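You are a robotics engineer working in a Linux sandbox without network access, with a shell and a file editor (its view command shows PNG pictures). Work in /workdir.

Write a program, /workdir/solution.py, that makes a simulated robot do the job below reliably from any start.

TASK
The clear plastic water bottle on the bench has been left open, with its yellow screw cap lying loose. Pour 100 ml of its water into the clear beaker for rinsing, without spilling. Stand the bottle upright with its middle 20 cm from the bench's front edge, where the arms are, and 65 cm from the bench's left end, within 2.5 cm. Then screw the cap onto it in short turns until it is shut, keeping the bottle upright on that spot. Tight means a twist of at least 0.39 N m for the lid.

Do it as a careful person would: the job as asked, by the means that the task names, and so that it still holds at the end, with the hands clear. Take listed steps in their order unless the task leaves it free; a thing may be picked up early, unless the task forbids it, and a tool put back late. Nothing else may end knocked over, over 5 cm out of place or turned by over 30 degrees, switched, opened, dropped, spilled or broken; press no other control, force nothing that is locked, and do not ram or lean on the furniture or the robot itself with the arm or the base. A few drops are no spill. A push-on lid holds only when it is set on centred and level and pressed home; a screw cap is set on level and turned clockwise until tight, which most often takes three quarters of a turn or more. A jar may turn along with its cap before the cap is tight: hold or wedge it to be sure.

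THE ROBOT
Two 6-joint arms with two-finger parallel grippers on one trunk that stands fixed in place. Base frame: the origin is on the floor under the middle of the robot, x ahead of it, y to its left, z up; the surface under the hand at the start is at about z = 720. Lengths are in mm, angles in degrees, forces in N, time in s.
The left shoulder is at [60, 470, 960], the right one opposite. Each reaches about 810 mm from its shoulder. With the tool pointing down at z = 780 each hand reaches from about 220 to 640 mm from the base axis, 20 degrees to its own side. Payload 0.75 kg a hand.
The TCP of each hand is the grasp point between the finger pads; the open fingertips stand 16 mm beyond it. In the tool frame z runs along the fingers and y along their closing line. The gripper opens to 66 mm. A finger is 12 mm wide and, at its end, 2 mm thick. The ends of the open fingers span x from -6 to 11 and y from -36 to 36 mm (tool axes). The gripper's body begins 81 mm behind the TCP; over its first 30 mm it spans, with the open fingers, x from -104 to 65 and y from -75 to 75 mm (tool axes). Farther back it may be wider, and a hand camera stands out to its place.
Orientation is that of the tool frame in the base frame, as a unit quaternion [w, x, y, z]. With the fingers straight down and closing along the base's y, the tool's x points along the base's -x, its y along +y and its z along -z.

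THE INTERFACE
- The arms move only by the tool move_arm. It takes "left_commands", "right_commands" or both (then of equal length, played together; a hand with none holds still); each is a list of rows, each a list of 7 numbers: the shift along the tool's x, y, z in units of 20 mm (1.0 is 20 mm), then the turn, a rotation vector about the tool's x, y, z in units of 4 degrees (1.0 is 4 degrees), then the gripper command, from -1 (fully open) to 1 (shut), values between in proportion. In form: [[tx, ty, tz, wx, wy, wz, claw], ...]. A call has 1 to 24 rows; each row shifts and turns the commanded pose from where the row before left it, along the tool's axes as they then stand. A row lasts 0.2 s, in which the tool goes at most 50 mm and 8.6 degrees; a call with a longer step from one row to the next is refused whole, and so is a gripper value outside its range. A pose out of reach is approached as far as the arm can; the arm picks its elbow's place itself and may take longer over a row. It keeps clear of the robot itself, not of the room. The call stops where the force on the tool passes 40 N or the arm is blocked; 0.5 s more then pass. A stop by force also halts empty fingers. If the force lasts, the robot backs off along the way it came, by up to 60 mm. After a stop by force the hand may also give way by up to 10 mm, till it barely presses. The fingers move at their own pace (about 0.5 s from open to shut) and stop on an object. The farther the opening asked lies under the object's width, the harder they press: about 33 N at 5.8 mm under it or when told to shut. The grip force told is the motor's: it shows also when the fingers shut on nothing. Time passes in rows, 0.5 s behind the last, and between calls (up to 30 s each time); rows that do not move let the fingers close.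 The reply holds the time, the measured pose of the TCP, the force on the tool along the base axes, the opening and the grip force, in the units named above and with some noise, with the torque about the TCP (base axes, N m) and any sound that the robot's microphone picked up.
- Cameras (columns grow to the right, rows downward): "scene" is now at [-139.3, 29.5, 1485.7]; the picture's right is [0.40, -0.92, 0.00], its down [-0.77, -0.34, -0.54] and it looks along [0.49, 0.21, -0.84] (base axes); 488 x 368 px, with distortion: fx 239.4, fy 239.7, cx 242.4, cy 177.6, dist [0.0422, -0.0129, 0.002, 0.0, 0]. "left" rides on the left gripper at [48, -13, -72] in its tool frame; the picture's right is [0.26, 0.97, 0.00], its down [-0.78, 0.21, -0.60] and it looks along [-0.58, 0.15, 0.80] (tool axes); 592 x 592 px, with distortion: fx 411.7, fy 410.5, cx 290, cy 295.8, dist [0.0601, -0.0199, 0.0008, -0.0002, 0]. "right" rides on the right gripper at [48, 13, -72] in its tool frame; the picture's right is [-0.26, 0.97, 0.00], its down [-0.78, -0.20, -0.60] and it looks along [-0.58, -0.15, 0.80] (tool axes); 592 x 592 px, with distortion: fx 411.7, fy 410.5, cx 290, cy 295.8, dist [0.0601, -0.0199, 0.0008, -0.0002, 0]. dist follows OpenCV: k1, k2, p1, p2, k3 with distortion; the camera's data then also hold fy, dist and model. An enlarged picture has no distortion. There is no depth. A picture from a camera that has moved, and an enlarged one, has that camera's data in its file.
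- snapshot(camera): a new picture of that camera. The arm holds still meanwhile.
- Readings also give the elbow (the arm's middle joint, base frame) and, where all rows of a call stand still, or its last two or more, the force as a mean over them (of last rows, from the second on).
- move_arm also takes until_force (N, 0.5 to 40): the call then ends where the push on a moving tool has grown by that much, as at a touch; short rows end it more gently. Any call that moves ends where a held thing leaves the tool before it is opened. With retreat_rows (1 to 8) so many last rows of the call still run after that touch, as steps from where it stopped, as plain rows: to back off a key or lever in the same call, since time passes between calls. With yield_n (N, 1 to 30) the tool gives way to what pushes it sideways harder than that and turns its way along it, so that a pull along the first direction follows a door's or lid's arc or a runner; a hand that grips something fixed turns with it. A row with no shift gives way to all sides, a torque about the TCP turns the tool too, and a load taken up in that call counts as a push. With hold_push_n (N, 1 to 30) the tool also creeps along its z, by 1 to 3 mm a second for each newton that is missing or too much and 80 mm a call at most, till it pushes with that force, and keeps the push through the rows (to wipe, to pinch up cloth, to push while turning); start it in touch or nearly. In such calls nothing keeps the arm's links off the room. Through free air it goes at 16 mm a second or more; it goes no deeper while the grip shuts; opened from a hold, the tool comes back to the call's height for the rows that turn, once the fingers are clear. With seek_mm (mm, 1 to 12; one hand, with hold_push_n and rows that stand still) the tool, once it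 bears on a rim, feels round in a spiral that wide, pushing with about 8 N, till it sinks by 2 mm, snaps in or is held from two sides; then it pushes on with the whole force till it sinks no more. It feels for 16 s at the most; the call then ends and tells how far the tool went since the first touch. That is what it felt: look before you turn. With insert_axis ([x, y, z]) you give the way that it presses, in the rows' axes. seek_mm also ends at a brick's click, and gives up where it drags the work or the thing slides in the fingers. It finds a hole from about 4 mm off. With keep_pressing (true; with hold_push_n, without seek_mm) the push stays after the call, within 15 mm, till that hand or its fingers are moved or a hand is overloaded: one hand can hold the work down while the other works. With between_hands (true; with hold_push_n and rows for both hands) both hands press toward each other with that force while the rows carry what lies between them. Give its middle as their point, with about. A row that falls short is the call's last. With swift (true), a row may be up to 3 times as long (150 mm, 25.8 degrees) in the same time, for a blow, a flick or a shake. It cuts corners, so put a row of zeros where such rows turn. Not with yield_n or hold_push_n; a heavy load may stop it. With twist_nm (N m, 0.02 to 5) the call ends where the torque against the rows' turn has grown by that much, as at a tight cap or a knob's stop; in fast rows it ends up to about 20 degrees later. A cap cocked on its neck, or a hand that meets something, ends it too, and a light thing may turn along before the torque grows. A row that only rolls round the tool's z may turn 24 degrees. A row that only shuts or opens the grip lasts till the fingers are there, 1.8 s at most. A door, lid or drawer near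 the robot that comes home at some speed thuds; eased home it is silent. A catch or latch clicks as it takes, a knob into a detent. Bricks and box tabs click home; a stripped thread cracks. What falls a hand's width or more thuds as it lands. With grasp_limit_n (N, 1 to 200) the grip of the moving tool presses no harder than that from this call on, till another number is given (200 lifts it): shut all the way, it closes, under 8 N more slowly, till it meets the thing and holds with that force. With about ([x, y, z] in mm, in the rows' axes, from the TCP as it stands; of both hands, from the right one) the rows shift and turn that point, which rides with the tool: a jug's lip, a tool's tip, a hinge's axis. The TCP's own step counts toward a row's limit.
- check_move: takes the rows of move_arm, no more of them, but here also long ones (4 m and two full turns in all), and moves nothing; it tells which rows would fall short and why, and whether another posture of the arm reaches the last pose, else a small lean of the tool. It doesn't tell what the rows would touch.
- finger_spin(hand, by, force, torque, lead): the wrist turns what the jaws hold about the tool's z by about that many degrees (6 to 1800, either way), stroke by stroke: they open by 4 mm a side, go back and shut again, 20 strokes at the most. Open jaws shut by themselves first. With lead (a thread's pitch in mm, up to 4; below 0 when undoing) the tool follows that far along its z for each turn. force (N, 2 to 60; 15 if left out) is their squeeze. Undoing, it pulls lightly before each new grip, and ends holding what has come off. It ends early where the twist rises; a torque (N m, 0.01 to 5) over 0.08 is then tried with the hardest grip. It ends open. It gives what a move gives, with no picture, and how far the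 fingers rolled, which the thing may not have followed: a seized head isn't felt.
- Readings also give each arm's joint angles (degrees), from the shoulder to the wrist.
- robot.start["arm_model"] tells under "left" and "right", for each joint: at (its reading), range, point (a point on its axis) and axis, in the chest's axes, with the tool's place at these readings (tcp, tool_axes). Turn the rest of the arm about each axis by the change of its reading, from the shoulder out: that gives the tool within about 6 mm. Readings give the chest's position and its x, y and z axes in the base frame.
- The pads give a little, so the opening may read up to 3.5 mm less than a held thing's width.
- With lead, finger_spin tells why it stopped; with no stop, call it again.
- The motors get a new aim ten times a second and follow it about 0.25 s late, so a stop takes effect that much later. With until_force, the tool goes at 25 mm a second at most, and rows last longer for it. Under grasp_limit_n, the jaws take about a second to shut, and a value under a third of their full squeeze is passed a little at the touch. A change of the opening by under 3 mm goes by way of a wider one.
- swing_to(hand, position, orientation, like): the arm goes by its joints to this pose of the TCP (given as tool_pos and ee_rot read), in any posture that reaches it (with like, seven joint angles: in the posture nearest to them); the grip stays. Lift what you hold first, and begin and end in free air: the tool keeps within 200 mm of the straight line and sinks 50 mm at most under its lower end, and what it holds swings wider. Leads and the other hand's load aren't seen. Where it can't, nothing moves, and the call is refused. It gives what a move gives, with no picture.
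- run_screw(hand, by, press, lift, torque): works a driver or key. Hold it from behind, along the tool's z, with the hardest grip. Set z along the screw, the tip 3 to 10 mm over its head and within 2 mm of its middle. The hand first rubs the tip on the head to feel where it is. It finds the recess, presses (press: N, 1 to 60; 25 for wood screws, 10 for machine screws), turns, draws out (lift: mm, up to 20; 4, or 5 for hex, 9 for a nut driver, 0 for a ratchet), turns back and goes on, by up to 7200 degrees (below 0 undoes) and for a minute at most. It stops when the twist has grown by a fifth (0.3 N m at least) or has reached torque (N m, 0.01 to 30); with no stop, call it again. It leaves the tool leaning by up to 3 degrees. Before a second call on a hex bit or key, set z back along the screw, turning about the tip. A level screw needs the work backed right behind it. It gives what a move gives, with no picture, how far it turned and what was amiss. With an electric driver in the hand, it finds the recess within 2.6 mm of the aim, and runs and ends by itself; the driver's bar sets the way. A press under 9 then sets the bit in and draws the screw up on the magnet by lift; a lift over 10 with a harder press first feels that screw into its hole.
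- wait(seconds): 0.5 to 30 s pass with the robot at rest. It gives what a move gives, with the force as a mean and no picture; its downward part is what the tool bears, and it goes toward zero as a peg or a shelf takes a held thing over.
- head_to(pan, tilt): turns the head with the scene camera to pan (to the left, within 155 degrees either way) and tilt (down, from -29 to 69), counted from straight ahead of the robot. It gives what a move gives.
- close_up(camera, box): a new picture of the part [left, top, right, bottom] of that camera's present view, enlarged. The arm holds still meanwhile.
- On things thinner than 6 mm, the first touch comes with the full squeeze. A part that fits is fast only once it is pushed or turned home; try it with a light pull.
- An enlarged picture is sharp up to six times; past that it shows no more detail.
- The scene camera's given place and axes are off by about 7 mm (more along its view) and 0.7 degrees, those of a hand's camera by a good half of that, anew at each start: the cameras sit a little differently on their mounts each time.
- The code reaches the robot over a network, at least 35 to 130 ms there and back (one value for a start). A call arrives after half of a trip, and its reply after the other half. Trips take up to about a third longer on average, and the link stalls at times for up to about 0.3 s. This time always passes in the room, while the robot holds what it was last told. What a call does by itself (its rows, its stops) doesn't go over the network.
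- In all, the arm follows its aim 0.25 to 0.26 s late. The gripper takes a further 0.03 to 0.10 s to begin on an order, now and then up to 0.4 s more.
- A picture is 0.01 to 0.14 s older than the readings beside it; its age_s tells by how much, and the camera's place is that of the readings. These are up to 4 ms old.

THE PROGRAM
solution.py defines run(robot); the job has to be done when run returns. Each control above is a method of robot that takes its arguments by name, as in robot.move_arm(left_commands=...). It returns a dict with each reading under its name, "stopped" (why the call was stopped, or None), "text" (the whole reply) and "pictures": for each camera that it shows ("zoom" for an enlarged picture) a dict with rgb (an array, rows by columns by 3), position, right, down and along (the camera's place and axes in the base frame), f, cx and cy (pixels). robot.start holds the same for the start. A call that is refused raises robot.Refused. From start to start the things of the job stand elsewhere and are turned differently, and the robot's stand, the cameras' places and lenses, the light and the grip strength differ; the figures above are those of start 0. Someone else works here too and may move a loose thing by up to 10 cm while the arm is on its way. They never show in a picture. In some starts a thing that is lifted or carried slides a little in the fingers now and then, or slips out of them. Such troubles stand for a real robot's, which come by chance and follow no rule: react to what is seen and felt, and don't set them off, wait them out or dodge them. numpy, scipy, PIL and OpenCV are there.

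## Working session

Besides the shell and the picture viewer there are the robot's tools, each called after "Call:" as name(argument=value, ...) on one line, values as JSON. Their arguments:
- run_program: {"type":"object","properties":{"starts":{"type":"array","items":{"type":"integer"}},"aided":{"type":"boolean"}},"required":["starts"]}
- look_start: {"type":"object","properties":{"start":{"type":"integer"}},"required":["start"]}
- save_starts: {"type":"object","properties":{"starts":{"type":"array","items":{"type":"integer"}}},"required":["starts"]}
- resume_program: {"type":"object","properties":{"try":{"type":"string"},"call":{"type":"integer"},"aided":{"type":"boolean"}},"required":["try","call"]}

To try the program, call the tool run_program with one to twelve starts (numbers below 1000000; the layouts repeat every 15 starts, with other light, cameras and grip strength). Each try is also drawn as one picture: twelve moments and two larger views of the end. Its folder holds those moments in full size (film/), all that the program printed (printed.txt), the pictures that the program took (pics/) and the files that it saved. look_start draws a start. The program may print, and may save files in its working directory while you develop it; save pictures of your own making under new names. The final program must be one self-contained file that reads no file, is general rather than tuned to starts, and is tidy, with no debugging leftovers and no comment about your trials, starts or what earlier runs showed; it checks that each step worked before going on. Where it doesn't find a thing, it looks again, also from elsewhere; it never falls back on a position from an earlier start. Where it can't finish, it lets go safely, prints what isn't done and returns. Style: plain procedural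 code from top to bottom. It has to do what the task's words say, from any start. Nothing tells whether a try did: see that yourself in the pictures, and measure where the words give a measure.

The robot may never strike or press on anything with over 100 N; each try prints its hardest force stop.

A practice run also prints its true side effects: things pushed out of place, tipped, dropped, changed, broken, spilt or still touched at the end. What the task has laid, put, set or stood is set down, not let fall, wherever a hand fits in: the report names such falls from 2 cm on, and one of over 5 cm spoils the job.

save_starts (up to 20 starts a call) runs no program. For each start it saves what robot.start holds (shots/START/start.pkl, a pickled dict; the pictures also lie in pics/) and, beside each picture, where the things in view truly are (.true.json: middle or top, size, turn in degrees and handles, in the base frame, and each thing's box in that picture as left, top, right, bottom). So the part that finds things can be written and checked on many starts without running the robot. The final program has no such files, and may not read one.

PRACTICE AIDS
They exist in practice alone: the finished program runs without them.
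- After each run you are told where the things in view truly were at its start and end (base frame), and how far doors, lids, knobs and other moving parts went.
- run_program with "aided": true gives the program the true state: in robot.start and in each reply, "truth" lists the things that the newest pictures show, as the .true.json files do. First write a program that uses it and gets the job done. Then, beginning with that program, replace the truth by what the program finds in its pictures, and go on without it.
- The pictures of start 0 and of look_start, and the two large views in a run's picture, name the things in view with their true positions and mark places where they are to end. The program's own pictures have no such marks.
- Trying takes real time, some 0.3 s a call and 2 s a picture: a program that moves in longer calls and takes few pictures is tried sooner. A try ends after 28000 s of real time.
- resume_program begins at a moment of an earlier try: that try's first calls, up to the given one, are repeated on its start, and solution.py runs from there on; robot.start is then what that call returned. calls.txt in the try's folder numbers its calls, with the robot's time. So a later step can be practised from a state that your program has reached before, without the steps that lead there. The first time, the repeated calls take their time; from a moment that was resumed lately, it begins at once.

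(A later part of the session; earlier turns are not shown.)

```bash
cd /workdir && cat parts/p6_job.py
```

```text
# ---------------------------------------------------------------- the bottle

def bottle_name():
    return 'shut bottle' if state['cap on'] else 'bottle'


def beaker_name():
    return 'filled beaker' if state['ml'] else 'beaker'


def watch(point, azimuth, away, elevation):
    """Bring the left camera to look at a point from about this azimuth."""
    fit, azimuth = best_yaw('left', lambda a: [watch_pose(point, a, away, elevation)], azimuth, 50)
    note('watch', fit, azimuth)
    p, R = watch_pose(point, azimuth, away, elevation)
    travel('left', motor_angles('left', at(p, max(p[2], 980)), R, POSTURE['left']))
    move('left', p, R, rest=3)


def standing_ring(place):
    """The neck ring of the bottle that stands near this place, as the right camera sees it."""
    (ring, _), score = fit_bottle(snapshot('right'), (at(place, BENCH_Z + RING_HEIGHT), Z), np.diag([25, 25, 3, 0, 0, 0])[:3])
    note('standing', ring - at(place, BENCH_Z + RING_HEIGHT), score)
    check(score > 0.8, 'the bottle is no longer where it was')
    return ring


def grip_bottle(place, yaw):
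    """Bring the open right hand round the standing bottle, shut it and note how the bottle sits in it."""
    glide('right', *side_grip_poses(place, yaw, state['pitch'])[2], within=1.2, weights=(1, 1, 0.3))
    set_grip('right', SHUT)
    check(holds('right'), 'the bottle was missed')
    ease('right', PRESS)
    ring, (p, R) = standing_ring(place), tool('right')
    state['stand'], state['gripped'], state['held']['right'] = ring[:2], R.T @ (ring - p), (R.T @ (ring - p), R.T @ Z)
    note('bottle in hand', *state['held']['right'], opening('right'), state['reading']['right_gripper_force'])


def follow_bottle():
    """Note how the bottle sits in the right hand now."""
    check(holds('right'), 'the bottle slipped out of the hand')
    before = state['held']['right']
    bottle, score = fit_bottle(in_hand(snapshot('right')), before, np.diag([24, 0, 12, 0, 10, 0])[[0, 2, 4]])
    note('follow', bottle[0] - before[0], np.degrees(np.cross(before[1], bottle[1])[1]), score)
    check(score > 0.6, 'the bottle does not show in the hand')
    state['held']['right'] = bottle


def slid_far():
    return distance(state['held']['right'][0], state['gripped']) > 22


def take_bottle():
    place = state['stand'] = find(bottle_name())
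    state['pitch'] = max((0, 10, 20), key=lambda pitch: min(best_side_grip(spot, pitch)[0] for spot in (place, state['spot'])) - abs(pitch - 10) / 30)
    fit, yaw = best_side_grip(place, state['pitch'])
    note('side grip', fit, yaw, state['pitch'])
    check(fit > 0, 'the bottle is out of reach')
    (high, R), (before, _) = side_grip_poses(place, yaw, state['pitch'])[:2]
    swing('right', motor_angles('right', at(ASIDE, HIGH_Z), pointing(ASIDE_YAW, state['pitch']), POSTURE['right']))
    watch(at(place, BENCH_Z + RING_HEIGHT), yaw + 70, 420, 32)
    move('right', high, R)
    for z in (965, 915, 870):
        move('right', at(before, z), R, rest=2)
        place = confirm(snapshot('left'), bottle_name(), place, 12)
    travel('left', PARKED)
    for back, within in ((STAND_OFF, 3), (30, 0.8)):
        p = at(place, BENCH_Z + GRIP_HEIGHT) - back * heading(yaw)
        move('right', p, R, step=15)
        settle('right', p, R, within, weights=(1, 1, 0.3))
        place, expected = standing_ring(place)[:2], place
        check(distance(place, expected) < 12, 'the bottle is no longer where it was')
    grip_bottle(place, yaw)
    tell('gripped')


def lift_bottle():
    """Bring the held bottle upright and to the height at which it clears the beaker."""
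    p, R = tool('right')
    yaw = bearing(R[:, 2])
    if bottle_tilt() > 65:
        move('right', at(p, POUR_Z + 10), pointing(yaw, POUR_PITCH, -60), step=10, turn=3)
    move('right', at(p, CARRY_Z), pointing(yaw, state['pitch']), step=10, turn=4)
    follow_bottle()


def hold_bottle():
    """See to it that the right hand has the bottle in the air, with a good grip."""
    if not holds('right'):
        take_bottle()
    lift_bottle()
    if slid_far():
        stand_bottle(state['stand'])
        lift_bottle()


def carry_aside():
    move('right', at(ASIDE, CARRY_Z), pointing(ASIDE_YAW, state['pitch']), step=20, turn=4)
    follow_bottle()


def set_down(place, yaw):
    """From a little above the bench, lower the bottle till it stands, and open the hand."""
    settle('right', *bottle_pose(place, 15, yaw), within=2)
    follow_bottle()
    for lift in (12, 9, 6, 3, 0, -2, -4):
        settle('right', *bottle_pose(place, lift, yaw), 1, 2)
    tell('down')
    set_grip('right', OPEN)


def stand_bottle(place):
    """Set the bottle down, let it find its own stand and hold it again."""
    fit, yaw = best_side_grip(place, state['pitch'])
    note('stand', fit, yaw)
    check(fit > 0 and distance(place, state['beaker']) > BOTTLE_RADIUS + BEAKER_RADIUS + 3, 'the beaker is in the way of the bottle')
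    p, R = bottle_pose(place, 0, yaw)
    move('right', at(p, CARRY_Z), R, step=20, turn=4)
    for _ in range(3):
        follow_bottle()
        move('right', *bottle_pose(place, 28, yaw), step=15)
        set_down(place, yaw)
        grip_bottle(standing_ring(place)[:2], yaw)
        tell('stood')
        if distance(state['stand'], place) < 7:
            return
    raise Trouble('the bottle does not come to stand on its place')


# ---------------------------------------------------------------- pouring

# A dip yields this much for each degree more, and this share of what the dip before it gave.
ML_PER_DEGREE, CARRY_OVER, TIP_BACK = 10.0, 0.43, 7.0


def bottle_tilt():
    return np.degrees(np.arccos(np.clip((tool('right')[1] @ state['held']['right'][1])[2], -1, 1)))


def gauge(wide, centre):
    """Note the ml in the beaker once the water is calm, and make sure that the beaker is still in its place."""
    for _ in range(4):
        view = look_at('left', at(centre, BENCH_Z + 55), 80, wide)
        confirm(view, 'beaker rim', centre, 8)
        height, clearness = water_level(view, centre)
        note('level', height, clearness)
        if clearness > 0.35 or (clearness < 0.15 and not state['ml']):
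            break
        call('wait', seconds=3)
    if clearness > 0.25:
        state['ml'] = np.pi * BEAKER_BORE ** 2 * max(height - BEAKER_FLOOR - MENISCUS, 0) / 1000
    check(clearness > 0.25 or not state['ml'], 'the water in the beaker does not show clearly')


def aim_bottle(yaw, roll):
    """Bring the lip to its place over the beaker; gives where the ring sits in the hand."""
    settle('right', *pour_pose(yaw, roll), within=2.5)
    ease('right')
    return state['held']['right'][0]


def pour():
    """Tip the bottle over the beaker a little farther each time, and read the level in between."""
    state['beaker'] = find(beaker_name())
    hold_bottle()
    keep('taken')
    fit, yaw = best_yaw('right', lambda yaw: [pour_pose(yaw, roll) for roll in (0, 65, 105)], 25, 60)
    note('pour yaw', fit, yaw)
    check(fit > 0, 'the beaker is out of reach')
    move('right', *pour_pose(yaw, 0), step=20, turn=4)
    watch(at(state['beaker'], BENCH_Z + 30), yaw + 100, 240, 40)
    wide = snapshot('left')
    state['beaker'] = confirm(wide, beaker_name(), state['beaker'], 15)
    view = look_at('left', at(state['beaker'], BENCH_Z + 55), 80, wide)
    rim, foot = (locate([view], part, state['beaker'], 4, 0.15)[0] for part in ('beaker rim', 'beaker foot'))
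    centre = rim if state['ml'] else 0.8 * foot + 0.2 * rim
    note('rim, foot', rim, foot, state['beaker'])
    follow_bottle()
    roll, gave = 68.0, 0.0
    move('right', *pour_pose(yaw, roll), step=10, turn=3)
    aimed = aim_bottle(yaw, roll)
    keep('tilted', yaw=yaw, wide=wide, rim=rim, foot=foot)
    gauge(wide, centre)
    while state['ml'] < WANTED_ML - 2:
        follow_bottle()
        check(not slid_far(), 'the bottle has slid far in the hand')
        if distance(state['held']['right'][0], aimed) > 5:
            roll, gave = roll - 3, 0.0
            aimed = aim_bottle(yaw, roll)
        before, missing = state['ml'], WANTED_ML - state['ml']
        ahead = np.clip((min(missing, 4 + 0.55 * missing) - CARRY_OVER * gave) / ML_PER_DEGREE, -0.6, 2.7)
        turn_joint('right', 6, -ahead - TIP_BACK, turn=1.5, rest=8)
        tilt, roll = bottle_tilt(), roll + ahead
        turn_joint('right', 6, TIP_BACK, turn=2, rest=18)
        gauge(wide, centre)
        gave = state['ml'] - before
        note('dip', ahead, roll, tilt, state['ml'], tool('right')[0] - pour_pose(yaw, roll)[0])
        check(tilt < 106, 'no more water comes')
    tell('poured')
    look_at('left', at(state['beaker'], BENCH_Z + 35), 50, wide)
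    lift_bottle()
    withdraw_left()
    keep('poured')


# ---------------------------------------------------------------- the cap

LYING_Z, RIM_Z, SEATED_Z = BENCH_Z + CAP_HEIGHT / 2, BENCH_Z + BOTTLE_HEIGHT + CAP_HEIGHT / 2, BENCH_Z + BOTTLE_HEIGHT
STROKE = 36.0


def follow_cap(view, freedoms=None):
    """Note how the cap sits in the left hand; unless told otherwise, it may have slid along its axis and tipped."""
    check(holds('left'), 'the cap slipped out of the hand')
    cap = state['held']['left']
    state['held']['left'] = fit_cap(in_hand(view), cap, np.array(freedoms or [[*cap[1], 0, 0, 0, 0], [0, 0, 0, *Y, 0]], float))
    note('cap in hand', *state['held']['left'], opening('left'), state['reading']['left_gripper_force'])


def reach_for_cap(thing, place, z, yaw):
    """Bring the open left hand down round the cap, whose middle is at the height z; gives its exact place."""
    state['grip']['left'] = AJAR
    travel('left', motor_angles('left', *cap_pose(at(place, max(z + 64, 900)), yaw), POSTURE['left']))
    for above in (64, 24):
        move('left', *cap_pose(at(place, z + above), yaw), step=20)
        settle('left', *cap_pose(at(place, z + above), yaw), within=2)
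        place = confirm(snapshot('left'), thing, place, 12)
    note('glide', glide('left', *cap_pose(at(place, z + 0.7), yaw), step=4))
    return place


def take_cap():
    place = find('cap')
    state['held']['left'] = CAP_IN_HAND, CAP_UP, CAP_RADIUS
    fit, yaw = best_yaw('left', lambda yaw: [cap_pose(at(place, z), yaw) for z in (LYING_Z, 850)], outward(place), 120)
    note('cap grip', fit, yaw)
    check(fit > 0, 'the cap is out of reach')
    place = reach_for_cap('cap', place, LYING_Z, yaw)
    set_grip('left', SHUT)
    p, R = tool('left')
    state['held']['left'], state['cap from'] = (R.T @ (at(place, LYING_Z) - p), R.T @ Z, CAP_RADIUS), (place, yaw)
    follow_cap(snapshot('left'), [[*R[0], 0, 0, 0, 0], [*R[1], 0, 0, 0, 0], [0] * 6 + [1]])
    tell('cap gripped')
    move('left', *cap_pose(at(place, 850), yaw), step=10)
    follow_cap(snapshot('left'))
    move('left', *cap_pose(at(state['spot'] + [-40, 180], 975), outward(state['spot']) + STROKE / 2), step=20)


def outward(place):
    return bearing(place - shoulder('left')[:2])


def cap_centre():
    p, R = tool('left')
    return p + R @ state['held']['left'][0]


def seat_cap():
    """Lower the cap level onto the neck; where it lands on the rim, feel for the neck."""
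    yaw, neck = outward(state['stand']) + STROKE / 2, state['stand']
    move('left', *cap_pose(at(neck, 972), yaw), step=20)
    settle('left', *cap_pose(at(neck, 970), yaw), within=2)
    view = snapshot('left')
    follow_cap(view)
    neck = confirm(view, 'bottle', neck, 8)
    for z in (*np.arange(965, RIM_Z + 8, -5), *np.arange(RIM_Z + 7.5, SEATED_Z - 3, -2)):
        settle('left', *cap_pose(at(neck, z), yaw), 0.4, 1)
    note('lowered', cap_centre() - at(neck, 0))
    if cap_centre()[2] > (RIM_Z + SEATED_Z) / 2:
        call('move_arm', left_commands=[[0] * 6 + [SHUT]] * 3, hold_push_n=8, seek_mm=4, insert_axis=(-tool('left')[1][2]).tolist())
        note('seek', state['reading']['stopped'], cap_centre() - at(neck, 0))
        state['command']['left'] = read_pose('left')
    tell('seated')
    check(holds('left') and cap_centre()[2] < (RIM_Z + SEATED_Z) / 2, 'the cap did not go onto the neck')
    state['cap on'], state['stand'] = True, neck


def stand_and_cap():
    """The cap is picked up first, since the standing bottle would be in the hand's way."""
    hold_bottle()
    carry_aside()
    state['beaker'] = find(beaker_name())
    if not holds('left'):
        take_cap()
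    keep('cap')
    stand_bottle(state['spot'])
    keep('stood')
    seat_cap()
    keep('seated')


def swivel(centre, start, end, **options):
    """Lead the left hand round the cap's axis from one yaw to another; the joints keep their lag."""
    path = np.array([motor_angles('left', *cap_pose(centre, yaw)) for yaw in np.linspace(start, end, int(abs(end - start) / 5) + 2)])
    return drive('left', path[1:] + commanded('left') - path[0], turn=7, **options)


def left_yaw():
    return bearing(tool('left')[1][:, 1]) - 90


def twist():
    """The torque with which the left hand turns the cap shut."""
    return -tool('left')[1][:, 2] @ state['reading']['left_wrist_torque']


def wind_up(centre):
    """Turn on in small steps against the cap's resistance; gives the greatest twist."""
    yaw, most = left_yaw(), 0.0
    for step in range(10):
        swivel(centre, yaw - 1.5 * step, yaw - 1.5 * (step + 1), rest=2)
        most = max(most, twist())
        note('wind', twist(), state['reading']['right_wrist_torque'][2])
        if most > TIGHT_NM + 3 * WRIST_FRICTION_NM:
            break
    return most


def tighten():
    """Screw the cap on in short strokes, while the right hand holds the bottle, till it resists twice running."""
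    check(holds('right'), 'the bottle is not held')
    start, end = outward(state['stand']) + STROKE / 2, outward(state['stand']) - STROKE / 2
    state['held']['left'] = CAP_IN_HAND + state['held']['left'][0] * Y, CAP_UP, CAP_RADIUS
    set_grip('left', AJAR)
    move('left', *cap_pose(at(state['stand'], SEATED_Z + 80), start), step=10)
    swing('left', joints('left'))
    state['stand'], resisted = reach_for_cap('shut bottle', state['stand'], SEATED_Z, start), 0
    for stroke in range(30):
        centre = at(state['stand'], SEATED_Z - 1.5 - min(0.4 * stroke, 3))
        note('back', cap_centre() - centre, settle('left', *cap_pose(centre, start), 1.4, 8, (1, 1, 0.4)))
        ease('left', PRESS)
        set_grip('left', SHUT)
        check(holds('left'), 'the cap was missed')
        free = swivel(centre, start, end, twist_nm=0.45)
        note('stroke', stroke, free, left_yaw() - end, twist(), cap_centre() - centre, tool('right')[0]); tell('')
        resisted = resisted + 1 if (not free or twist() > 0.3) and wind_up(centre) > TIGHT_NM + WRIST_FRICTION_NM else 0
        set_grip('left', AJAR)
        if resisted == 2:
            tell('tight')
            keep('tight')
            return
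        swivel(centre, left_yaw(), start)
    raise Trouble('the cap did not get tight')


# ---------------------------------------------------------------- the whole job

def withdraw_left():
    """Lift the left hand clear and park it; it keeps the cap only if that is off the bottle."""
    if state['cap on'] or not holds('left'):
        set_grip('left', min(state['grip']['left'], AJAR))
    p, R = tool('left')
    move('left', at(p, max(p[2], 985)), R, step=10)
    if not holds('left'):
        state['grip']['left'] = OPEN
    travel('left', PARKED)


def withdraw_right():
    """Open the right hand, back it away from the bottle and lift it clear."""
    set_grip('right', OPEN)
    p, R = tool('right')
    if R[2, 2] < -0.5:
        return travel('right', PARKED)
    if p[2] < HIGH_Z - 40:
        back = p - STAND_OFF * heading(bearing(R[:, 2])) * np.clip(1 - distance(p[:2], state['stand']) / STAND_OFF, 0, 1)
        glide('right', (p + back) / 2, R, within=1.5, weights=(1, 1, 0.3))
        move('right', back, R, step=10)
        move('right', at(back, HIGH_Z), R)
    move('right', at(ASIDE, HIGH_Z), pointing(ASIDE_YAW, state['pitch']))


def make_room():
    """After a step has failed, take the hands out of the way."""
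    withdraw_left()
    if not holds('right'):
        withdraw_right()
    elif not state['cap on']:
        lift_bottle()
        carry_aside()


def leave_bottle():
    """Let go of the shut bottle and see that it stands on its spot."""
    withdraw_left()
    for _ in range(3):
        withdraw_right()
        off = distance(find('shut bottle'), state['spot'])
        note('end', off)
        if off < 0.6 * SPOT_RADIUS:
            return
        hold_bottle()
        stand_bottle(state['spot'])
    raise Trouble('the bottle does not stay on its spot')


def put_cap_back():
    if holds('left') and not state['cap on']:
        place, yaw = state['cap from']
        travel('left', motor_angles('left', *cap_pose(at(place, 985), yaw), POSTURE['left']))
        move('left', *cap_pose(at(place, LYING_Z + 25), yaw), step=10)
        glide('left', *cap_pose(at(place, LYING_Z), yaw), step=4)
        set_grip('left', AJAR)


def put_bottle_back():
    if holds('right') and not state['cap on']:
        stand_bottle(state['stand'])


def attempt(step, tries=4):
    """Do a step; where it fails, make room and do it again."""
    for _ in range(tries):
        try:
            step()
            return True
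        except Trouble as trouble:
            print(f'{step.__name__}: {trouble}')
            note('TROUBLE', trouble); tell('trouble')
            if step is not make_room:
                attempt(make_room, 2)
    return False


def begin(robot):
    state.update({'robot': robot, 'reading': robot.start, 'grip': {hand: OPEN for hand in SIDE}, 'held': {}, 'ml': 0.0, 'cap on': False,
                  'errors': {hand: np.zeros(12) for hand in SIDE}, 'mounts': {camera: np.zeros(6) for camera in (*SIDE, 'scene')}})
    state['command'] = {hand: read_pose(hand) for hand in SIDE}


def run(robot):
    begin(robot)
    job = [(survey, 'look round the bench'), (pour, 'pour the water'), (stand_and_cap, 'stand the bottle on its spot and set the cap on'),
           (tighten, 'screw the cap tight'), (leave_bottle, 'leave the bottle on its spot')]
    while job and attempt(job[0][0]):
        job.pop(0)
    if job:
        for step in (put_cap_back, withdraw_left, put_bottle_back, withdraw_right):
            attempt(step, 2)
        print('Not done:', '; '.join(words for _, words in job))
    else:
        print(f"Poured {state['ml']:.0f} ml; the bottle stands shut on its spot.")
    look_at('scene', at(state['spot'], 920), 30, state['wide'])
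    tell('end')
```

```bash
cd /workdir && cat parts/p2_cam.py parts/p3_find.py
```

```text
# ---------------------------------------------------------------- cameras

def view_of(camera, picture):
    """A picture with its lens and the pose that the camera has by the calibration."""
    view = dict(camera=camera, rgb=np.ascontiguousarray(picture['rgb']), dist=np.array(picture.get('dist', np.zeros(5)), float),
                K=np.array([[picture['f'], 0, picture['cx']], [0, picture.get('fy', picture['f']), picture['cy']], [0, 0, 1]]),
                read=(np.array(picture['position'], float),
                      Rotation.from_matrix(np.array([picture[k] for k in ('right', 'down', 'along')]).T).as_matrix()),
                q=joints(camera) if camera in SIDE else None)
    view['p'], view['R'] = camera_pose(view, state['errors'].get(camera), state['mounts'][camera])
    return view


def camera_pose(view, errors, mount):
    p, R = view['read']
    p, R = p + R @ mount[3:], R @ rot(mount[:3])
    return (p, R) if view['q'] is None else corrected(view['camera'], view['q'], errors, p, R)


def snapshot(camera):
    return view_of(camera, call('snapshot', camera=camera)['pictures'][camera])


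def look_at(camera, point, radius, wide):
    """An enlarged picture of what lies within radius of the point; wide is a picture from the camera's present place."""
    height, width = wide['rgb'].shape[:2]
    half = wide['K'][0, 0] * radius / ((np.asarray(point) - wide['p']) @ wide['R'][:, 2])
    half = np.clip(half, width / 12, width / 2) * np.array([1, height / width])
    centre = np.clip(project(wide, point), half, [width, height] - half)
    box = [int(round(v)) for v in (*(centre - half), *(centre + half))]
    return view_of(camera, call('close_up', camera=camera, box=box)['pictures']['zoom'])


def in_hand(view):
    """A hand camera's view with its pose in that tool's frame."""
    p, R = tool(view['camera'])
    return dict(view, p=R.T @ (view['p'] - p), R=R.T @ view['R'])


def project(view, points):
    """Pixels of points (any shape by 3) in the base frame."""
    local = (np.asarray(points, float) - view['p']) @ view['R']
    depth = np.maximum(local[..., 2], 1e-3)
    x, y = np.clip(local[..., 0] / depth, -1.6, 1.6), np.clip(local[..., 1] / depth, -1.6, 1.6)
    k1, k2, p1, p2 = view['dist'][:4]
    r2 = x * x + y * y
    radial = 1 + k1 * r2 + k2 * r2 * r2
    u, v = x * radial + 2 * p1 * x * y + p2 * (r2 + 2 * x * x), y * radial + p1 * (r2 + 2 * y * y) + 2 * p2 * x * y
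    return np.stack([u, v], axis=-1) * np.diag(view['K'])[:2] + view['K'][:2, 2]


def sight_lines(view, pixels):
    """Directions of pixels in the camera's own axes."""
    flat = cv2.undistortPoints(np.array(pixels, float).reshape(-1, 1, 2), view['K'], view['dist'])[:, 0]
    return np.c_[flat, np.ones(len(flat))]


# ---------------------------------------------------------------- calibration

def landmarks(view):
    """SIFT features, leaving out the black parts of the robot."""
    grey = cv2.cvtColor(view['rgb'], cv2.COLOR_RGB2GRAY)
    black = cv2.morphologyEx((grey < 0.4 * np.percentile(grey, 80)).astype(np.uint8), cv2.MORPH_OPEN, np.ones((21, 21)))
    sift = cv2.SIFT_create(nfeatures=1200, contrastThreshold=0.012, enable_precise_upscale=True)
    points, traits = sift.detectAndCompute(grey, 1 - cv2.dilate(black, np.ones((9, 9))))
    return sight_lines(view, [k.pt for k in points]), np.sqrt(traits / traits.sum(axis=1, keepdims=True))


def matched_lines(views):
    """For all pairs of views, the sight lines that meet: first view, second view, first line, second line."""
    found = [landmarks(view) for view in views]
    pairs = []
    for i, (lines_i, traits_i) in enumerate(found):
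        for j, (lines_j, traits_j) in enumerate(found[:i]):
            if np.linalg.norm(views[i]['p'] - views[j]['p']) < 20:
                continue
            likeness = traits_i @ traits_j.T
            second, first = np.sqrt(np.abs(1 - np.partition(likeness, -2, axis=1)[:, -2:])).T
            clear = first < 0.75 * second
            a, b = lines_i[clear], lines_j[likeness.argmax(axis=1)[clear]]
            moved = np.linalg.norm(a - b, axis=1) > 0.01
            a, b = a[moved], b[moved]
            agree = cv2.findEssentialMat(a[:, :2], b[:, :2], np.eye(3), cv2.RANSAC, 0.999, 0.0025)[1] if len(a) >= 12 else None
            if agree is not None and agree.sum() >= 12:
                pairs += [(i, j, u, v) for u, v, ok in zip(a, b, agree.ravel()) if ok]
    return [np.array(column) for column in zip(*pairs)]


def fit_calibration(views):
    """Find the joints' zero errors and the cameras' mounts with which the sight lines meet."""
    first, second, lines_a, lines_b = matched_lines(views)
    arm, mount = [1.0, 0.4, 0.4, 4, 2, 3, 0.3, 0.3, 0.1, 4, 4, 3], [0.3] * 3 + [4.0] * 3
    spread = np.array(arm + arm + mount + mount + [0.6] * 3 + [6.0] * 3)

    def unpack(x):
        x = x * spread
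        return dict(zip(SIDE, x[:24].reshape(2, 12))), dict(zip((*SIDE, 'scene'), x[24:].reshape(3, 6)))

    def misses(x):
        errors, mounts = unpack(x)
        poses = [camera_pose(view, errors.get(view['camera']), mounts[view['camera']]) for view in views]
        p, R = np.array([pose[0] for pose in poses]), np.array([pose[1] for pose in poses])
        a, b = np.einsum('nij,nj->ni', R[first], lines_a), np.einsum('nij,nj->ni', R[second], lines_b)
        across_a, across_b = np.cross(p[first] - p[second], a), np.cross(p[first] - p[second], b)
        return 600 * (across_a * b).sum(axis=1) / np.sqrt((across_a ** 2 + across_b ** 2).sum(axis=1))

    x = np.zeros(len(spread))
    for scale in (30, 10, 3, 1.5, 0.8, 0.6, 0.6, 0.6):
        weight = 0.5 * scale / (scale ** 2 + misses(x) ** 2)
        x = least_squares(lambda x: np.r_[misses(x) * weight, x], x, max_nfev=3).x
    state['errors'], state['mounts'] = unpack(x)
    for view in views:
        view['p'], view['R'] = camera_pose(view, state['errors'].get(view['camera']), state['mounts'][view['camera']])
    check(len(first) > 500 and np.median(np.abs(misses(x))) < 1, 'the cameras could not be calibrated')


# ---------------------------------------------------------------- finding things

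def balanced(view):
    """The picture with its colour cast and exposure taken out: what is plain grey and well lit is about 1."""
    if 'balanced' not in view:
        rgb = view['rgb'].astype(np.float32)
        grey = rgb.mean(axis=2)
        plain = (np.ptp(rgb, axis=2) < 0.25 * grey) & (grey > 45) & (grey < 240)
        white = np.percentile(rgb[plain], 70, axis=0) if plain.mean() > 0.03 else np.full(3, 160.0)
        view['balanced'] = rgb / white.astype(np.float32)
    return view['balanced']


def yellowness(view):
    red, green, blue = cv2.split(cv2.GaussianBlur(balanced(view), (0, 0), 0.6))
    return np.clip((np.minimum(red, 1.3 * green) - blue - 2 * np.maximum(green - red, 0)) / (red + 0.2), 0, 1)


def greenness(view):
    red, green, blue = cv2.split(cv2.GaussianBlur(balanced(view), (0, 0), 0.8))
    return np.clip((green - np.maximum(red, blue)) / (green + 0.05) / 0.2, 0, 1)


def dark_lines(view, width):
    """How much darker than their surroundings the features are that are less than width pixels wide."""
    grey = cv2.GaussianBlur(balanced(view).mean(axis=2), (0, 0), 0.6)
    size = 2 * int(width / 2) + 3
    around = cv2.morphologyEx(grey, cv2.MORPH_CLOSE, cv2.getStructuringElement(cv2.MORPH_ELLIPSE, (size, size)))
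    return 1 - grey / np.maximum(around, 0.25) - np.maximum(0.25 - around, 0) * 4


def sample(view, image, points, outside=0.0):
    """The image's values at a grid of points (rows by columns by 3)."""
    return cv2.remap(image, project(view, points).astype(np.float32), None, cv2.INTER_LINEAR, borderValue=(outside,) * 3)


def level_grid(centre, half, step, z):
    """Points of a level square; x grows along the rows and y along the columns."""
    ticks = np.arange(-round(half / step), round(half / step) + 1) * step
    return np.stack(np.broadcast_arrays(centre[0] + ticks[:, None], centre[1] + ticks[None, :], z), axis=-1)


def circle_kernel(radius, step):
    ticks = np.arange(-int(radius / step) - 3, int(radius / step) + 4)
    kernel = np.exp(-0.5 * (np.hypot(ticks[:, None], ticks[None, :]) - radius / step) ** 2)
    return kernel / kernel.sum()


def pattern_scores(view, thing, centre, half, step, lift=0.0):
    """How well the circles of a thing fit the picture, for each place of a level square."""
    if 'beaker' in thing:
        image = np.clip(dark_lines(view, 6 * view['K'][0, 0] / distance(at(centre, BENCH_Z + 50), view['p'])) / 0.3, 0, 1)
    else:
        image = np.clip((yellowness(view) - 0.08) / 0.25, 0, 1)
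    border = round(45 / step)
    scores = 0
    for height, circles in PATTERNS[thing]:
        top = sample(view, image, level_grid(centre, (round(half / step) + border) * step, step, BENCH_Z + height + lift))
        for radius, weight in circles:
            scores = scores + weight * cv2.filter2D(top, -1, circle_kernel(radius, step))[border:-border, border:-border]
    return scores


def locate(views, thing, centre, half, step, lift=0.0):
    """The place (x, y) where a thing fits the pictures best, and the score there."""
    scores = sum(np.maximum(pattern_scores(view, thing, centre, half, step, lift), 0) for view in views)
    best = np.unravel_index(np.argmax(scores), scores.shape)
    return level_grid(centre, half, step, 0)[best][:2], float(scores[best])


def edge_steps(view, origin, yaw, offsets, length):
    """How much of a line on the bench is a sharp step in brightness, for lines shifted from the origin toward yaw."""
    along = np.arange(-length / 2, length / 2, 2.0)
    points = at(origin, BENCH_Z) + offsets[:, None, None] * heading(yaw) + along[None, :, None] * heading(yaw + 90)
    grey = np.log(sample(view, balanced(view).mean(axis=2), points, outside=np.nan) + 0.1)
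    grey = cv2.blur(grey, (5, 1))
    near = np.abs(np.roll(grey, 3, axis=0) - np.roll(grey, -3, axis=0))
    far = np.abs(np.roll(grey, 8, axis=0) - np.roll(grey, -8, axis=0))
    steps = np.nan_to_num(np.clip((2 * near - far) / 0.2, 0, 1)).mean(axis=1)
    steps[:8] = steps[-8:] = 0
    return steps


def bench_edge(views, origin, yaw, reach, length):
    """The first long edge that all views agree on, from the origin toward yaw: its outward normal and distance."""
    offsets, yaws = np.arange(0.0, reach), yaw + np.arange(-6, 6.1, 0.25)
    steps = np.array([np.min([cv2.dilate(edge_steps(view, origin, a, offsets, length), np.ones((3, 1)))[:, 0]
                              for view in views], axis=0) for a in yaws])
    found = np.flatnonzero(steps.max(axis=0) > 0.45)
    if len(found) == 0:
        return None
    window = cv2.GaussianBlur(steps, (0, 0), 1.5)[:, found[0]:found[0] + 10]
    turn, offset = np.unravel_index(np.argmax(window), window.shape)
    normal = heading(yaws[turn])[:2]
    return normal, normal @ origin + offsets[found[0] + offset]


def water_level(view, beaker):
    """The height of calm water in the beaker, from the edge of its bluish surface, and how clear that edge is."""
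    red, _, blue = cv2.split(cv2.GaussianBlur(view['rgb'].astype(np.float32), (0, 0), 1.0))
    tint = np.log((blue + 5) / (red + 5))
    heights = np.arange(BEAKER_FLOOR, 70, 0.1)
    centres, outward = at(beaker, BENCH_Z) + heights[:, None, None] * Z, np.array([heading(a) for a in range(0, 360, 2)])
    inside, outside = (sample(view, tint, centres + radius * outward) for radius in (BEAKER_BORE - 0.6, BEAKER_BORE + 1.0))
    edge = cv2.GaussianBlur(np.clip((inside - outside) / 0.06, -1, 1).mean(axis=1)[:, None], (0, 0), 3)[:, 0]
    return heights[np.argmax(edge)], edge.max()


def bottle_scores(view, green, yellow, rings, ups):
    """How well the green edges of the label and the yellow ring fit the picture, for bottles with these rings and axes."""
    sides = unit(np.cross(ups, view['p'] - rings))
    fronts = np.cross(sides, ups)

    def arc(image, height, radius, half_angle):
        angles = np.radians(np.linspace(-half_angle, half_angle, 25))[:, None]
        points = (rings + (height - RING_HEIGHT) * ups)[:, None] + radius * (np.cos(angles) * fronts[:, None] + np.sin(angles) * sides[:, None])
        return sample(view, image, points, outside=np.nan)

    line = arc(green, LABEL_LINE, BOTTLE_RADIUS, 55) - (arc(green, LABEL_LINE - 2.5, BOTTLE_RADIUS, 55) + arc(green, LABEL_LINE + 2.5, BOTTLE_RADIUS, 55)) / 2
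    edge = arc(green, LABEL_BOTTOM + 0.7, BOTTLE_RADIUS, 55) - arc(green, LABEL_BOTTOM - 0.7, BOTTLE_RADIUS, 55)
    ring = arc(yellow, RING_HEIGHT, RING_RADIUS, 173) - arc(yellow, RING_HEIGHT, RING_RADIUS + 5, 173)
    return np.nan_to_num(line).mean(axis=1) + 0.5 * np.nan_to_num(edge).mean(axis=1) + np.nan_to_num(ring).mean(axis=1)


def fit_bottle(view, bottle, freedoms):
    """Fit a bottle (ring, up) to the picture; each freedom is the largest shift and turn about the origin that is tried."""
    green, yellow = greenness(view), np.clip((yellowness(view) - 0.05) / 0.15, 0, 1)
    ticks = np.stack(np.meshgrid(*[np.linspace(-1, 1, 17)] * len(freedoms)), axis=-1).reshape(-1, len(freedoms))
    for share, blur in ((1, 5), (0.25, 2), (0.08, 1)):
        changes = share * ticks @ freedoms
        turns = Rotation.from_rotvec(changes[:, 3:], degrees=True)
        rings, ups = turns.apply(bottle[0]) + changes[:, :3], turns.apply(bottle[1])
        scores = bottle_scores(view, cv2.GaussianBlur(green, (0, 0), blur), cv2.GaussianBlur(yellow, (0, 0), blur), rings, ups)
        bottle = rings[np.argmax(scores)], ups[np.argmax(scores)]
    return bottle, scores.max()


def outline_gaps(view, centre, up, radius, pixels):
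    """How far these pixels lie outside the picture of a cap."""
    side = unit(np.cross(up, X))
    circle = radius * np.array([rot(up * a) @ side for a in range(0, 360, 6)])
    corners = project(view, np.r_[centre + circle + up * CAP_HEIGHT / 2, centre + circle - up * CAP_HEIGHT / 2])
    directions = np.array([heading(a)[:2] for a in range(0, 360, 4)])
    return (pixels @ directions.T - (corners @ directions.T).max(axis=0)).max(axis=1)


def fit_cap(view, cap, freedoms):
    """Fit a cap (centre, up, radius) to its outline between the fingers; each freedom is a shift, a turn and a change of the radius."""
    def changed(x):
        change = x @ freedoms
        return cap[0] + change[:3], rot(change[3:6]) @ cap[1], cap[2] + change[6]

    mask = cv2.morphologyEx(((yellowness(view) > 0.3) & (balanced(view)[..., 0] > 0.22)).astype(np.uint8), cv2.MORPH_OPEN, np.ones((5, 5)))
    outlines = [line[:, 0].astype(float) for line in cv2.findContours(mask, cv2.RETR_EXTERNAL, cv2.CHAIN_APPROX_NONE)[0]
                if cv2.pointPolygonTest(line, project(view, cap[0]).tolist(), False) > 0]
    check(outlines, 'the cap is not to be seen')
    middle, side = project(view, [cap[0], cap[0] + 0.7 * CAP_RADIUS * Y])
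    pixels = outlines[0][np.abs((outlines[0] - middle) @ unit(side - middle)) < distance(side, middle)]
    x = np.zeros(len(freedoms))
    for scale in (8, 1):
        x = least_squares(lambda x: outline_gaps(view, *changed(x), pixels), x, loss='cauchy', f_scale=scale, diff_step=1e-3).x
    check(np.mean(np.abs(outline_gaps(view, *changed(x), pixels)) < 3) > 0.5, 'the cap does not show clearly')
    return changed(x)
```

```bash
cd /workdir && cat parts/p4_plan.py parts/p5_survey.py hooks.py mk.sh; ls runs | tail -5
```

```text
# ---------------------------------------------------------------- choosing poses

HAND_POINTS = np.array([(x, y, z) for x in np.linspace(-104, 65, 7) for y in np.linspace(-75, 75, 7) for z in (-81, -111)]
                       + [(x, y, -50) for x in (30, 65) for y in (-30, 0, 30)]
                       + [(x, y, z) for x in (-45, 0, 45) for y in (-45, 0, 45) for z in (-160, -200, -235)]
                       + [(2, s * (38 - z / 4), z) for s in (-1, 1) for z in (16, -10, -35, -60)], float)
# The right hand takes the bottle from the side, and the left hand the cap from above.
POSTURE = {'right': np.array([45.0, 30, 100, 0, -50, 0]), 'left': np.array([50.0, 30, 70, 0, 60, 0])}
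GRIP_HEIGHT, STAND_OFF = 105.0, 75.0
HIGH_Z, CARRY_Z, POUR_Z, POUR_PITCH = 1030.0, 1000.0, 864.0, 20.0
ASIDE, ASIDE_YAW = (430.0, -260.0), 40.0
CAP_PITCH = 70.0
CAP_IN_HAND, CAP_UP = np.array([2.0, 0.0, 12.0]), pointing(0, CAP_PITCH).T @ Z


def clearance(p, R):
    """The least gap between a hand at (p, R) and the robot's platform or the beaker."""
    points = p + HAND_POINTS @ R.T
    platform = points[:, [0, 2]] - [PLATFORM_FRONT, PLATFORM_TOP]
    beaker = np.c_[np.linalg.norm(points[:, :2] - state['beaker'], axis=1) - BEAKER_RADIUS - 5, points[:, 2] - BENCH_Z - BEAKER_HEIGHT]
    return np.linalg.norm(np.maximum(np.r_[platform, beaker], 0), axis=1).min()


def fitness(hand, poses):
    """At least 0 where all poses are in reach and clear; 1 where there is ample room."""
    worst = 1.0
    for p, R in poses:
        q = motor_angles(hand, p, R, POSTURE[hand])
        worst = min(worst, joint_margin(q) / 15, (abs(q[4]) - 6) / 20, (clearance(p, R) - 8) / 30)
    return worst


def best_yaw(hand, poses_at, liked, reach):
    """The fitness and the yaw, within reach of the liked one, at which the poses suit the arm best."""
    options = [(fitness(hand, poses_at(liked + turn)), turn) for turn in range(-reach, reach + 1, 5)]
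    fit, turn = max(options, key=lambda option: option[0] - abs(option[1]) / 300)
    return fit, liked + turn


def side_grip_poses(place, yaw, pitch):
    """Poses on the way to a bottle at this place: high before it, before it, round it, and lifting it."""
    R, grip = pointing(yaw, pitch), at(place, BENCH_Z + GRIP_HEIGHT)
    before = grip - STAND_OFF * heading(yaw)
    return [(at(before, HIGH_Z), R), (before, R), (grip, R), (at(grip, CARRY_Z), R)]


def best_side_grip(place, pitch):
    return best_yaw('right', lambda yaw: side_grip_poses(place, yaw, pitch), 55, 65)


def held_pose(hand, point, R):
    """The pose, as near to R as may be, in which the thing in the hand is upright and its mark is at the point."""
    mark, up = state['held'][hand][:2]
    R = rot(np.degrees(np.cross(R @ up, Z))) @ R
    return point - R @ mark, R


def bottle_pose(place, lift, yaw):
    """The right hand's pose with the bottle upright, lift above this place."""
    return held_pose('right', at(place, BENCH_Z + RING_HEIGHT + lift), pointing(yaw, state['pitch']))


def cap_pose(centre, yaw):
    """The left hand's pose with the cap level and its middle at centre."""
    return held_pose('left', centre, pointing(yaw, CAP_PITCH))


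def pour_pose(yaw, roll):
    """The right hand's pose with the bottle rolled to its left; once it lies level, its lip is over the beaker."""
    ring, up = state['held']['right']
    lip = pointing(yaw, POUR_PITCH, -96) @ (ring + (BOTTLE_HEIGHT - RING_HEIGHT + 8) * up)
    return at(state['beaker'] - lip[:2], np.interp(roll, [0, 65], [CARRY_Z, POUR_Z])), pointing(yaw, POUR_PITCH, -roll)


def watch_pose(point, azimuth, away, elevation):
    """The left hand's pose with its camera so far away from the point, toward azimuth, and looking at it."""
    R = pointing(azimuth + 180, elevation + (10 if holds('left') else 30))
    return point + away * pointing(azimuth, -elevation)[:, 2] - R @ LEFT_CAMERA, R


# ---------------------------------------------------------------- looking round

PARKED = np.array([-6.0, -24, 112, 0, 82, 0])
SURVEY = np.array([[26, -4, 100, 0, 77, -14], [31, 22, 62, -7, 89, -51], [45, 14, 88, -35, 75, -31], [66, 39, 46, -33, 105, -1],
                   [63, 38, 45, -11, 89, 39], [46, 31, 61, 9, 67, 49], [46, 33, 49, -8, 97, 13], [28, 29, 66, 36, 72, 15],
                   [34, 2, 104, 20, 52, 27]], float)
LOOK_BACK = np.array([39.0, 14, 81, 0, 85, -114])
WORK_AREA = np.array([450.0, 0.0, 760.0])


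def travel(hand, q, rest=0):
    """Go to the posture q with all joints turning evenly."""
    start = commanded(hand)
    parts = int(np.abs(q - start).max() / 15) + 1
    check(drive(hand, np.linspace(start, q, parts + 1)[1:], step=45, turn=8, rest=rest), f'the {hand} arm was stopped on its way')


def bench_lift(overview, views):
    """How much higher than BENCH_Z the bench lies, going by the heights at which the views agree on bottle and beaker."""
    lifts, scores = np.arange(-6.0, 7.0), 0
    for thing in ('bottle', 'beaker'):
        place = locate([overview], thing, WORK_AREA, 330, 1.5)[0]
        showing = [view for view in views if np.abs(project(view, at(place, 800)) - view['K'][:2, 2]).max() < 250]
        scores = scores + np.array([locate([overview, *showing], thing, place, 9, 0.7, lift)[1] for lift in lifts])
    return np.average(lifts, weights=np.maximum(scores - 0.96 * scores.max(), 0))


def survey():
    """Calibrate arms and cameras on pictures from all round, and find the bottle's spot from the bench's edges."""
    call('head_to', pan=0, tilt=48)
    for hand in SIDE:
        travel(hand, PARKED)
    wide = state['wide'] = snapshot('scene')
    overview, left_end = look_at('scene', WORK_AREA, 380, wide), look_at('scene', [400, 660, 720], 250, wide)
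    far = [look_at('scene', [620, y, 760], 230, wide) for y in (200, -220)]
    round_about, back = [], []
    for hand in SIDE:
        for q in SURVEY:
            travel(hand, q, rest=2)
            round_about.append(snapshot(hand))
        travel(hand, LOOK_BACK, rest=2)
        back.append(snapshot(hand))
        travel(hand, PARKED)
    fit_calibration([wide, overview, left_end, *far, *round_about, *back])
    front, end = bench_edge(back, (330, 0), 180, 230, 300), bench_edge([left_end], (400, 480), 90, 350, 240)
    check(front and end, 'the edges of the bench were not found')
    state['spot'] = np.linalg.solve([front[0], end[0]], [front[1] - FROM_FRONT, end[1] - FROM_LEFT_END])
    lift = bench_lift(overview, round_about)
    note('survey', state['spot'], lift)
    for hand in SIDE:
        state['errors'][hand][-1] -= lift
    keep('survey')


def find(thing):
    """Where a thing is now: seen from the head, else from several places of the left hand."""
    place = locate([look_at('scene', WORK_AREA, 380, state['wide'])], thing, WORK_AREA, 330, 1.5)[0]
    place, score = locate([look_at('scene', at(place, BENCH_Z + PATTERNS[thing][0][0]), 150, state['wide'])], thing, place, 9, 1.0)
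    note('find', thing, place, score)
    if score < SURE[thing]:
        for q in (PARKED, *SURVEY[[0, 1, 6, 7, 8]]):
            travel('left', q, rest=2)
            place, score = locate([snapshot('left')], thing, WORK_AREA, 330, 1.5)
            note('find again', thing, place, score)
            if score >= SURE[thing]:
                break
        travel('left', PARKED)
    check(score >= SURE[thing], f'the {thing} was not found')
    return place


def confirm(view, thing, place, leeway):
    """The exact place of a thing that should be within leeway of this one."""
    found, score = locate([view], thing, place, leeway + 6, 0.3)
    note('confirm', thing, found - place, score)
    check(score > 0.7 * SURE[thing] and distance(found, place) < leeway, f'the {thing} is no longer where it was')
    return found


import pickle, time, os
np.set_printoptions(precision=2, suppress=True, linewidth=200)
def _say(*a):
    with open('notes.txt', 'a') as f: print(*a, file=f)
def note(*a):
    _say('%6.1f' % state['reading']['t'], *[('%.2f' % x if isinstance(x, (float, np.floating)) else x) for x in a])
def keep(name, **more):
    pickle.dump(dict(state={k: v for k, v in state.items() if k != 'robot'}, **more), open(name + '.pkl', 'wb'))
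    _say('KEPT', name, 'call', state['robot']._n - 1)
def restore(robot, path):
    d = pickle.load(open(path, 'rb')); state.update(d['state']); state['robot'] = robot; return d
def tell(tag, names=('deionised water bottle', 'lab beaker', 'lid')):
    if 'truth' not in state['robot'].start: return
    t = state['robot'].snapshot(camera='scene').get('truth') or []
    _say('  T', tag, state['reading']['t'], *['%s %d,%d,%d t%s y%d;' % (o['name'][-6:], *o['centre'], o.get('tilt'), o.get('yaw') or 0) for o in t if o['name'] in names])
_view_of = view_of
def view_of(camera, picture):
    v = _view_of(camera, picture)
    if state.get('saving', True) and np.any(state['mounts'][camera]):
        os.makedirs('views', exist_ok=True)
        ok, png = cv2.imencode('.png', v['rgb'])
        pickle.dump({**v, 'rgb': png, 'tools': {h: tool(h) for h in SIDE}, 'held': dict(state['held']), 't': state['reading']['t']}, open('views/%03d_%s.pkl' % (state['robot']._n, camera), 'wb'))
    return v
_call = call
def call(control, **arguments):
    r = _call(control, **arguments)
    if r.get('stopped'): note('STOPPED', control, r['stopped'])
    for line in r['text'].splitlines():
        if 'sound' in line or 'heard' in line or 'microphone' in line: note('SOUND', line)
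    with open('log.pkl', 'ab') as f:
        pickle.dump(dict(n=state['robot']._n, control=control, args=arguments, reading={k: v for k, v in r.items() if k not in ('pictures', 'text')}, cmd=dict(state['command'])), f)
    return r
cat parts/p*.py hooks.py ${1:-exp.py} > solution.py; python3 -m py_compile solution.py; date
017_start22
017_start23
017_start24
017_start25
017_start26
```

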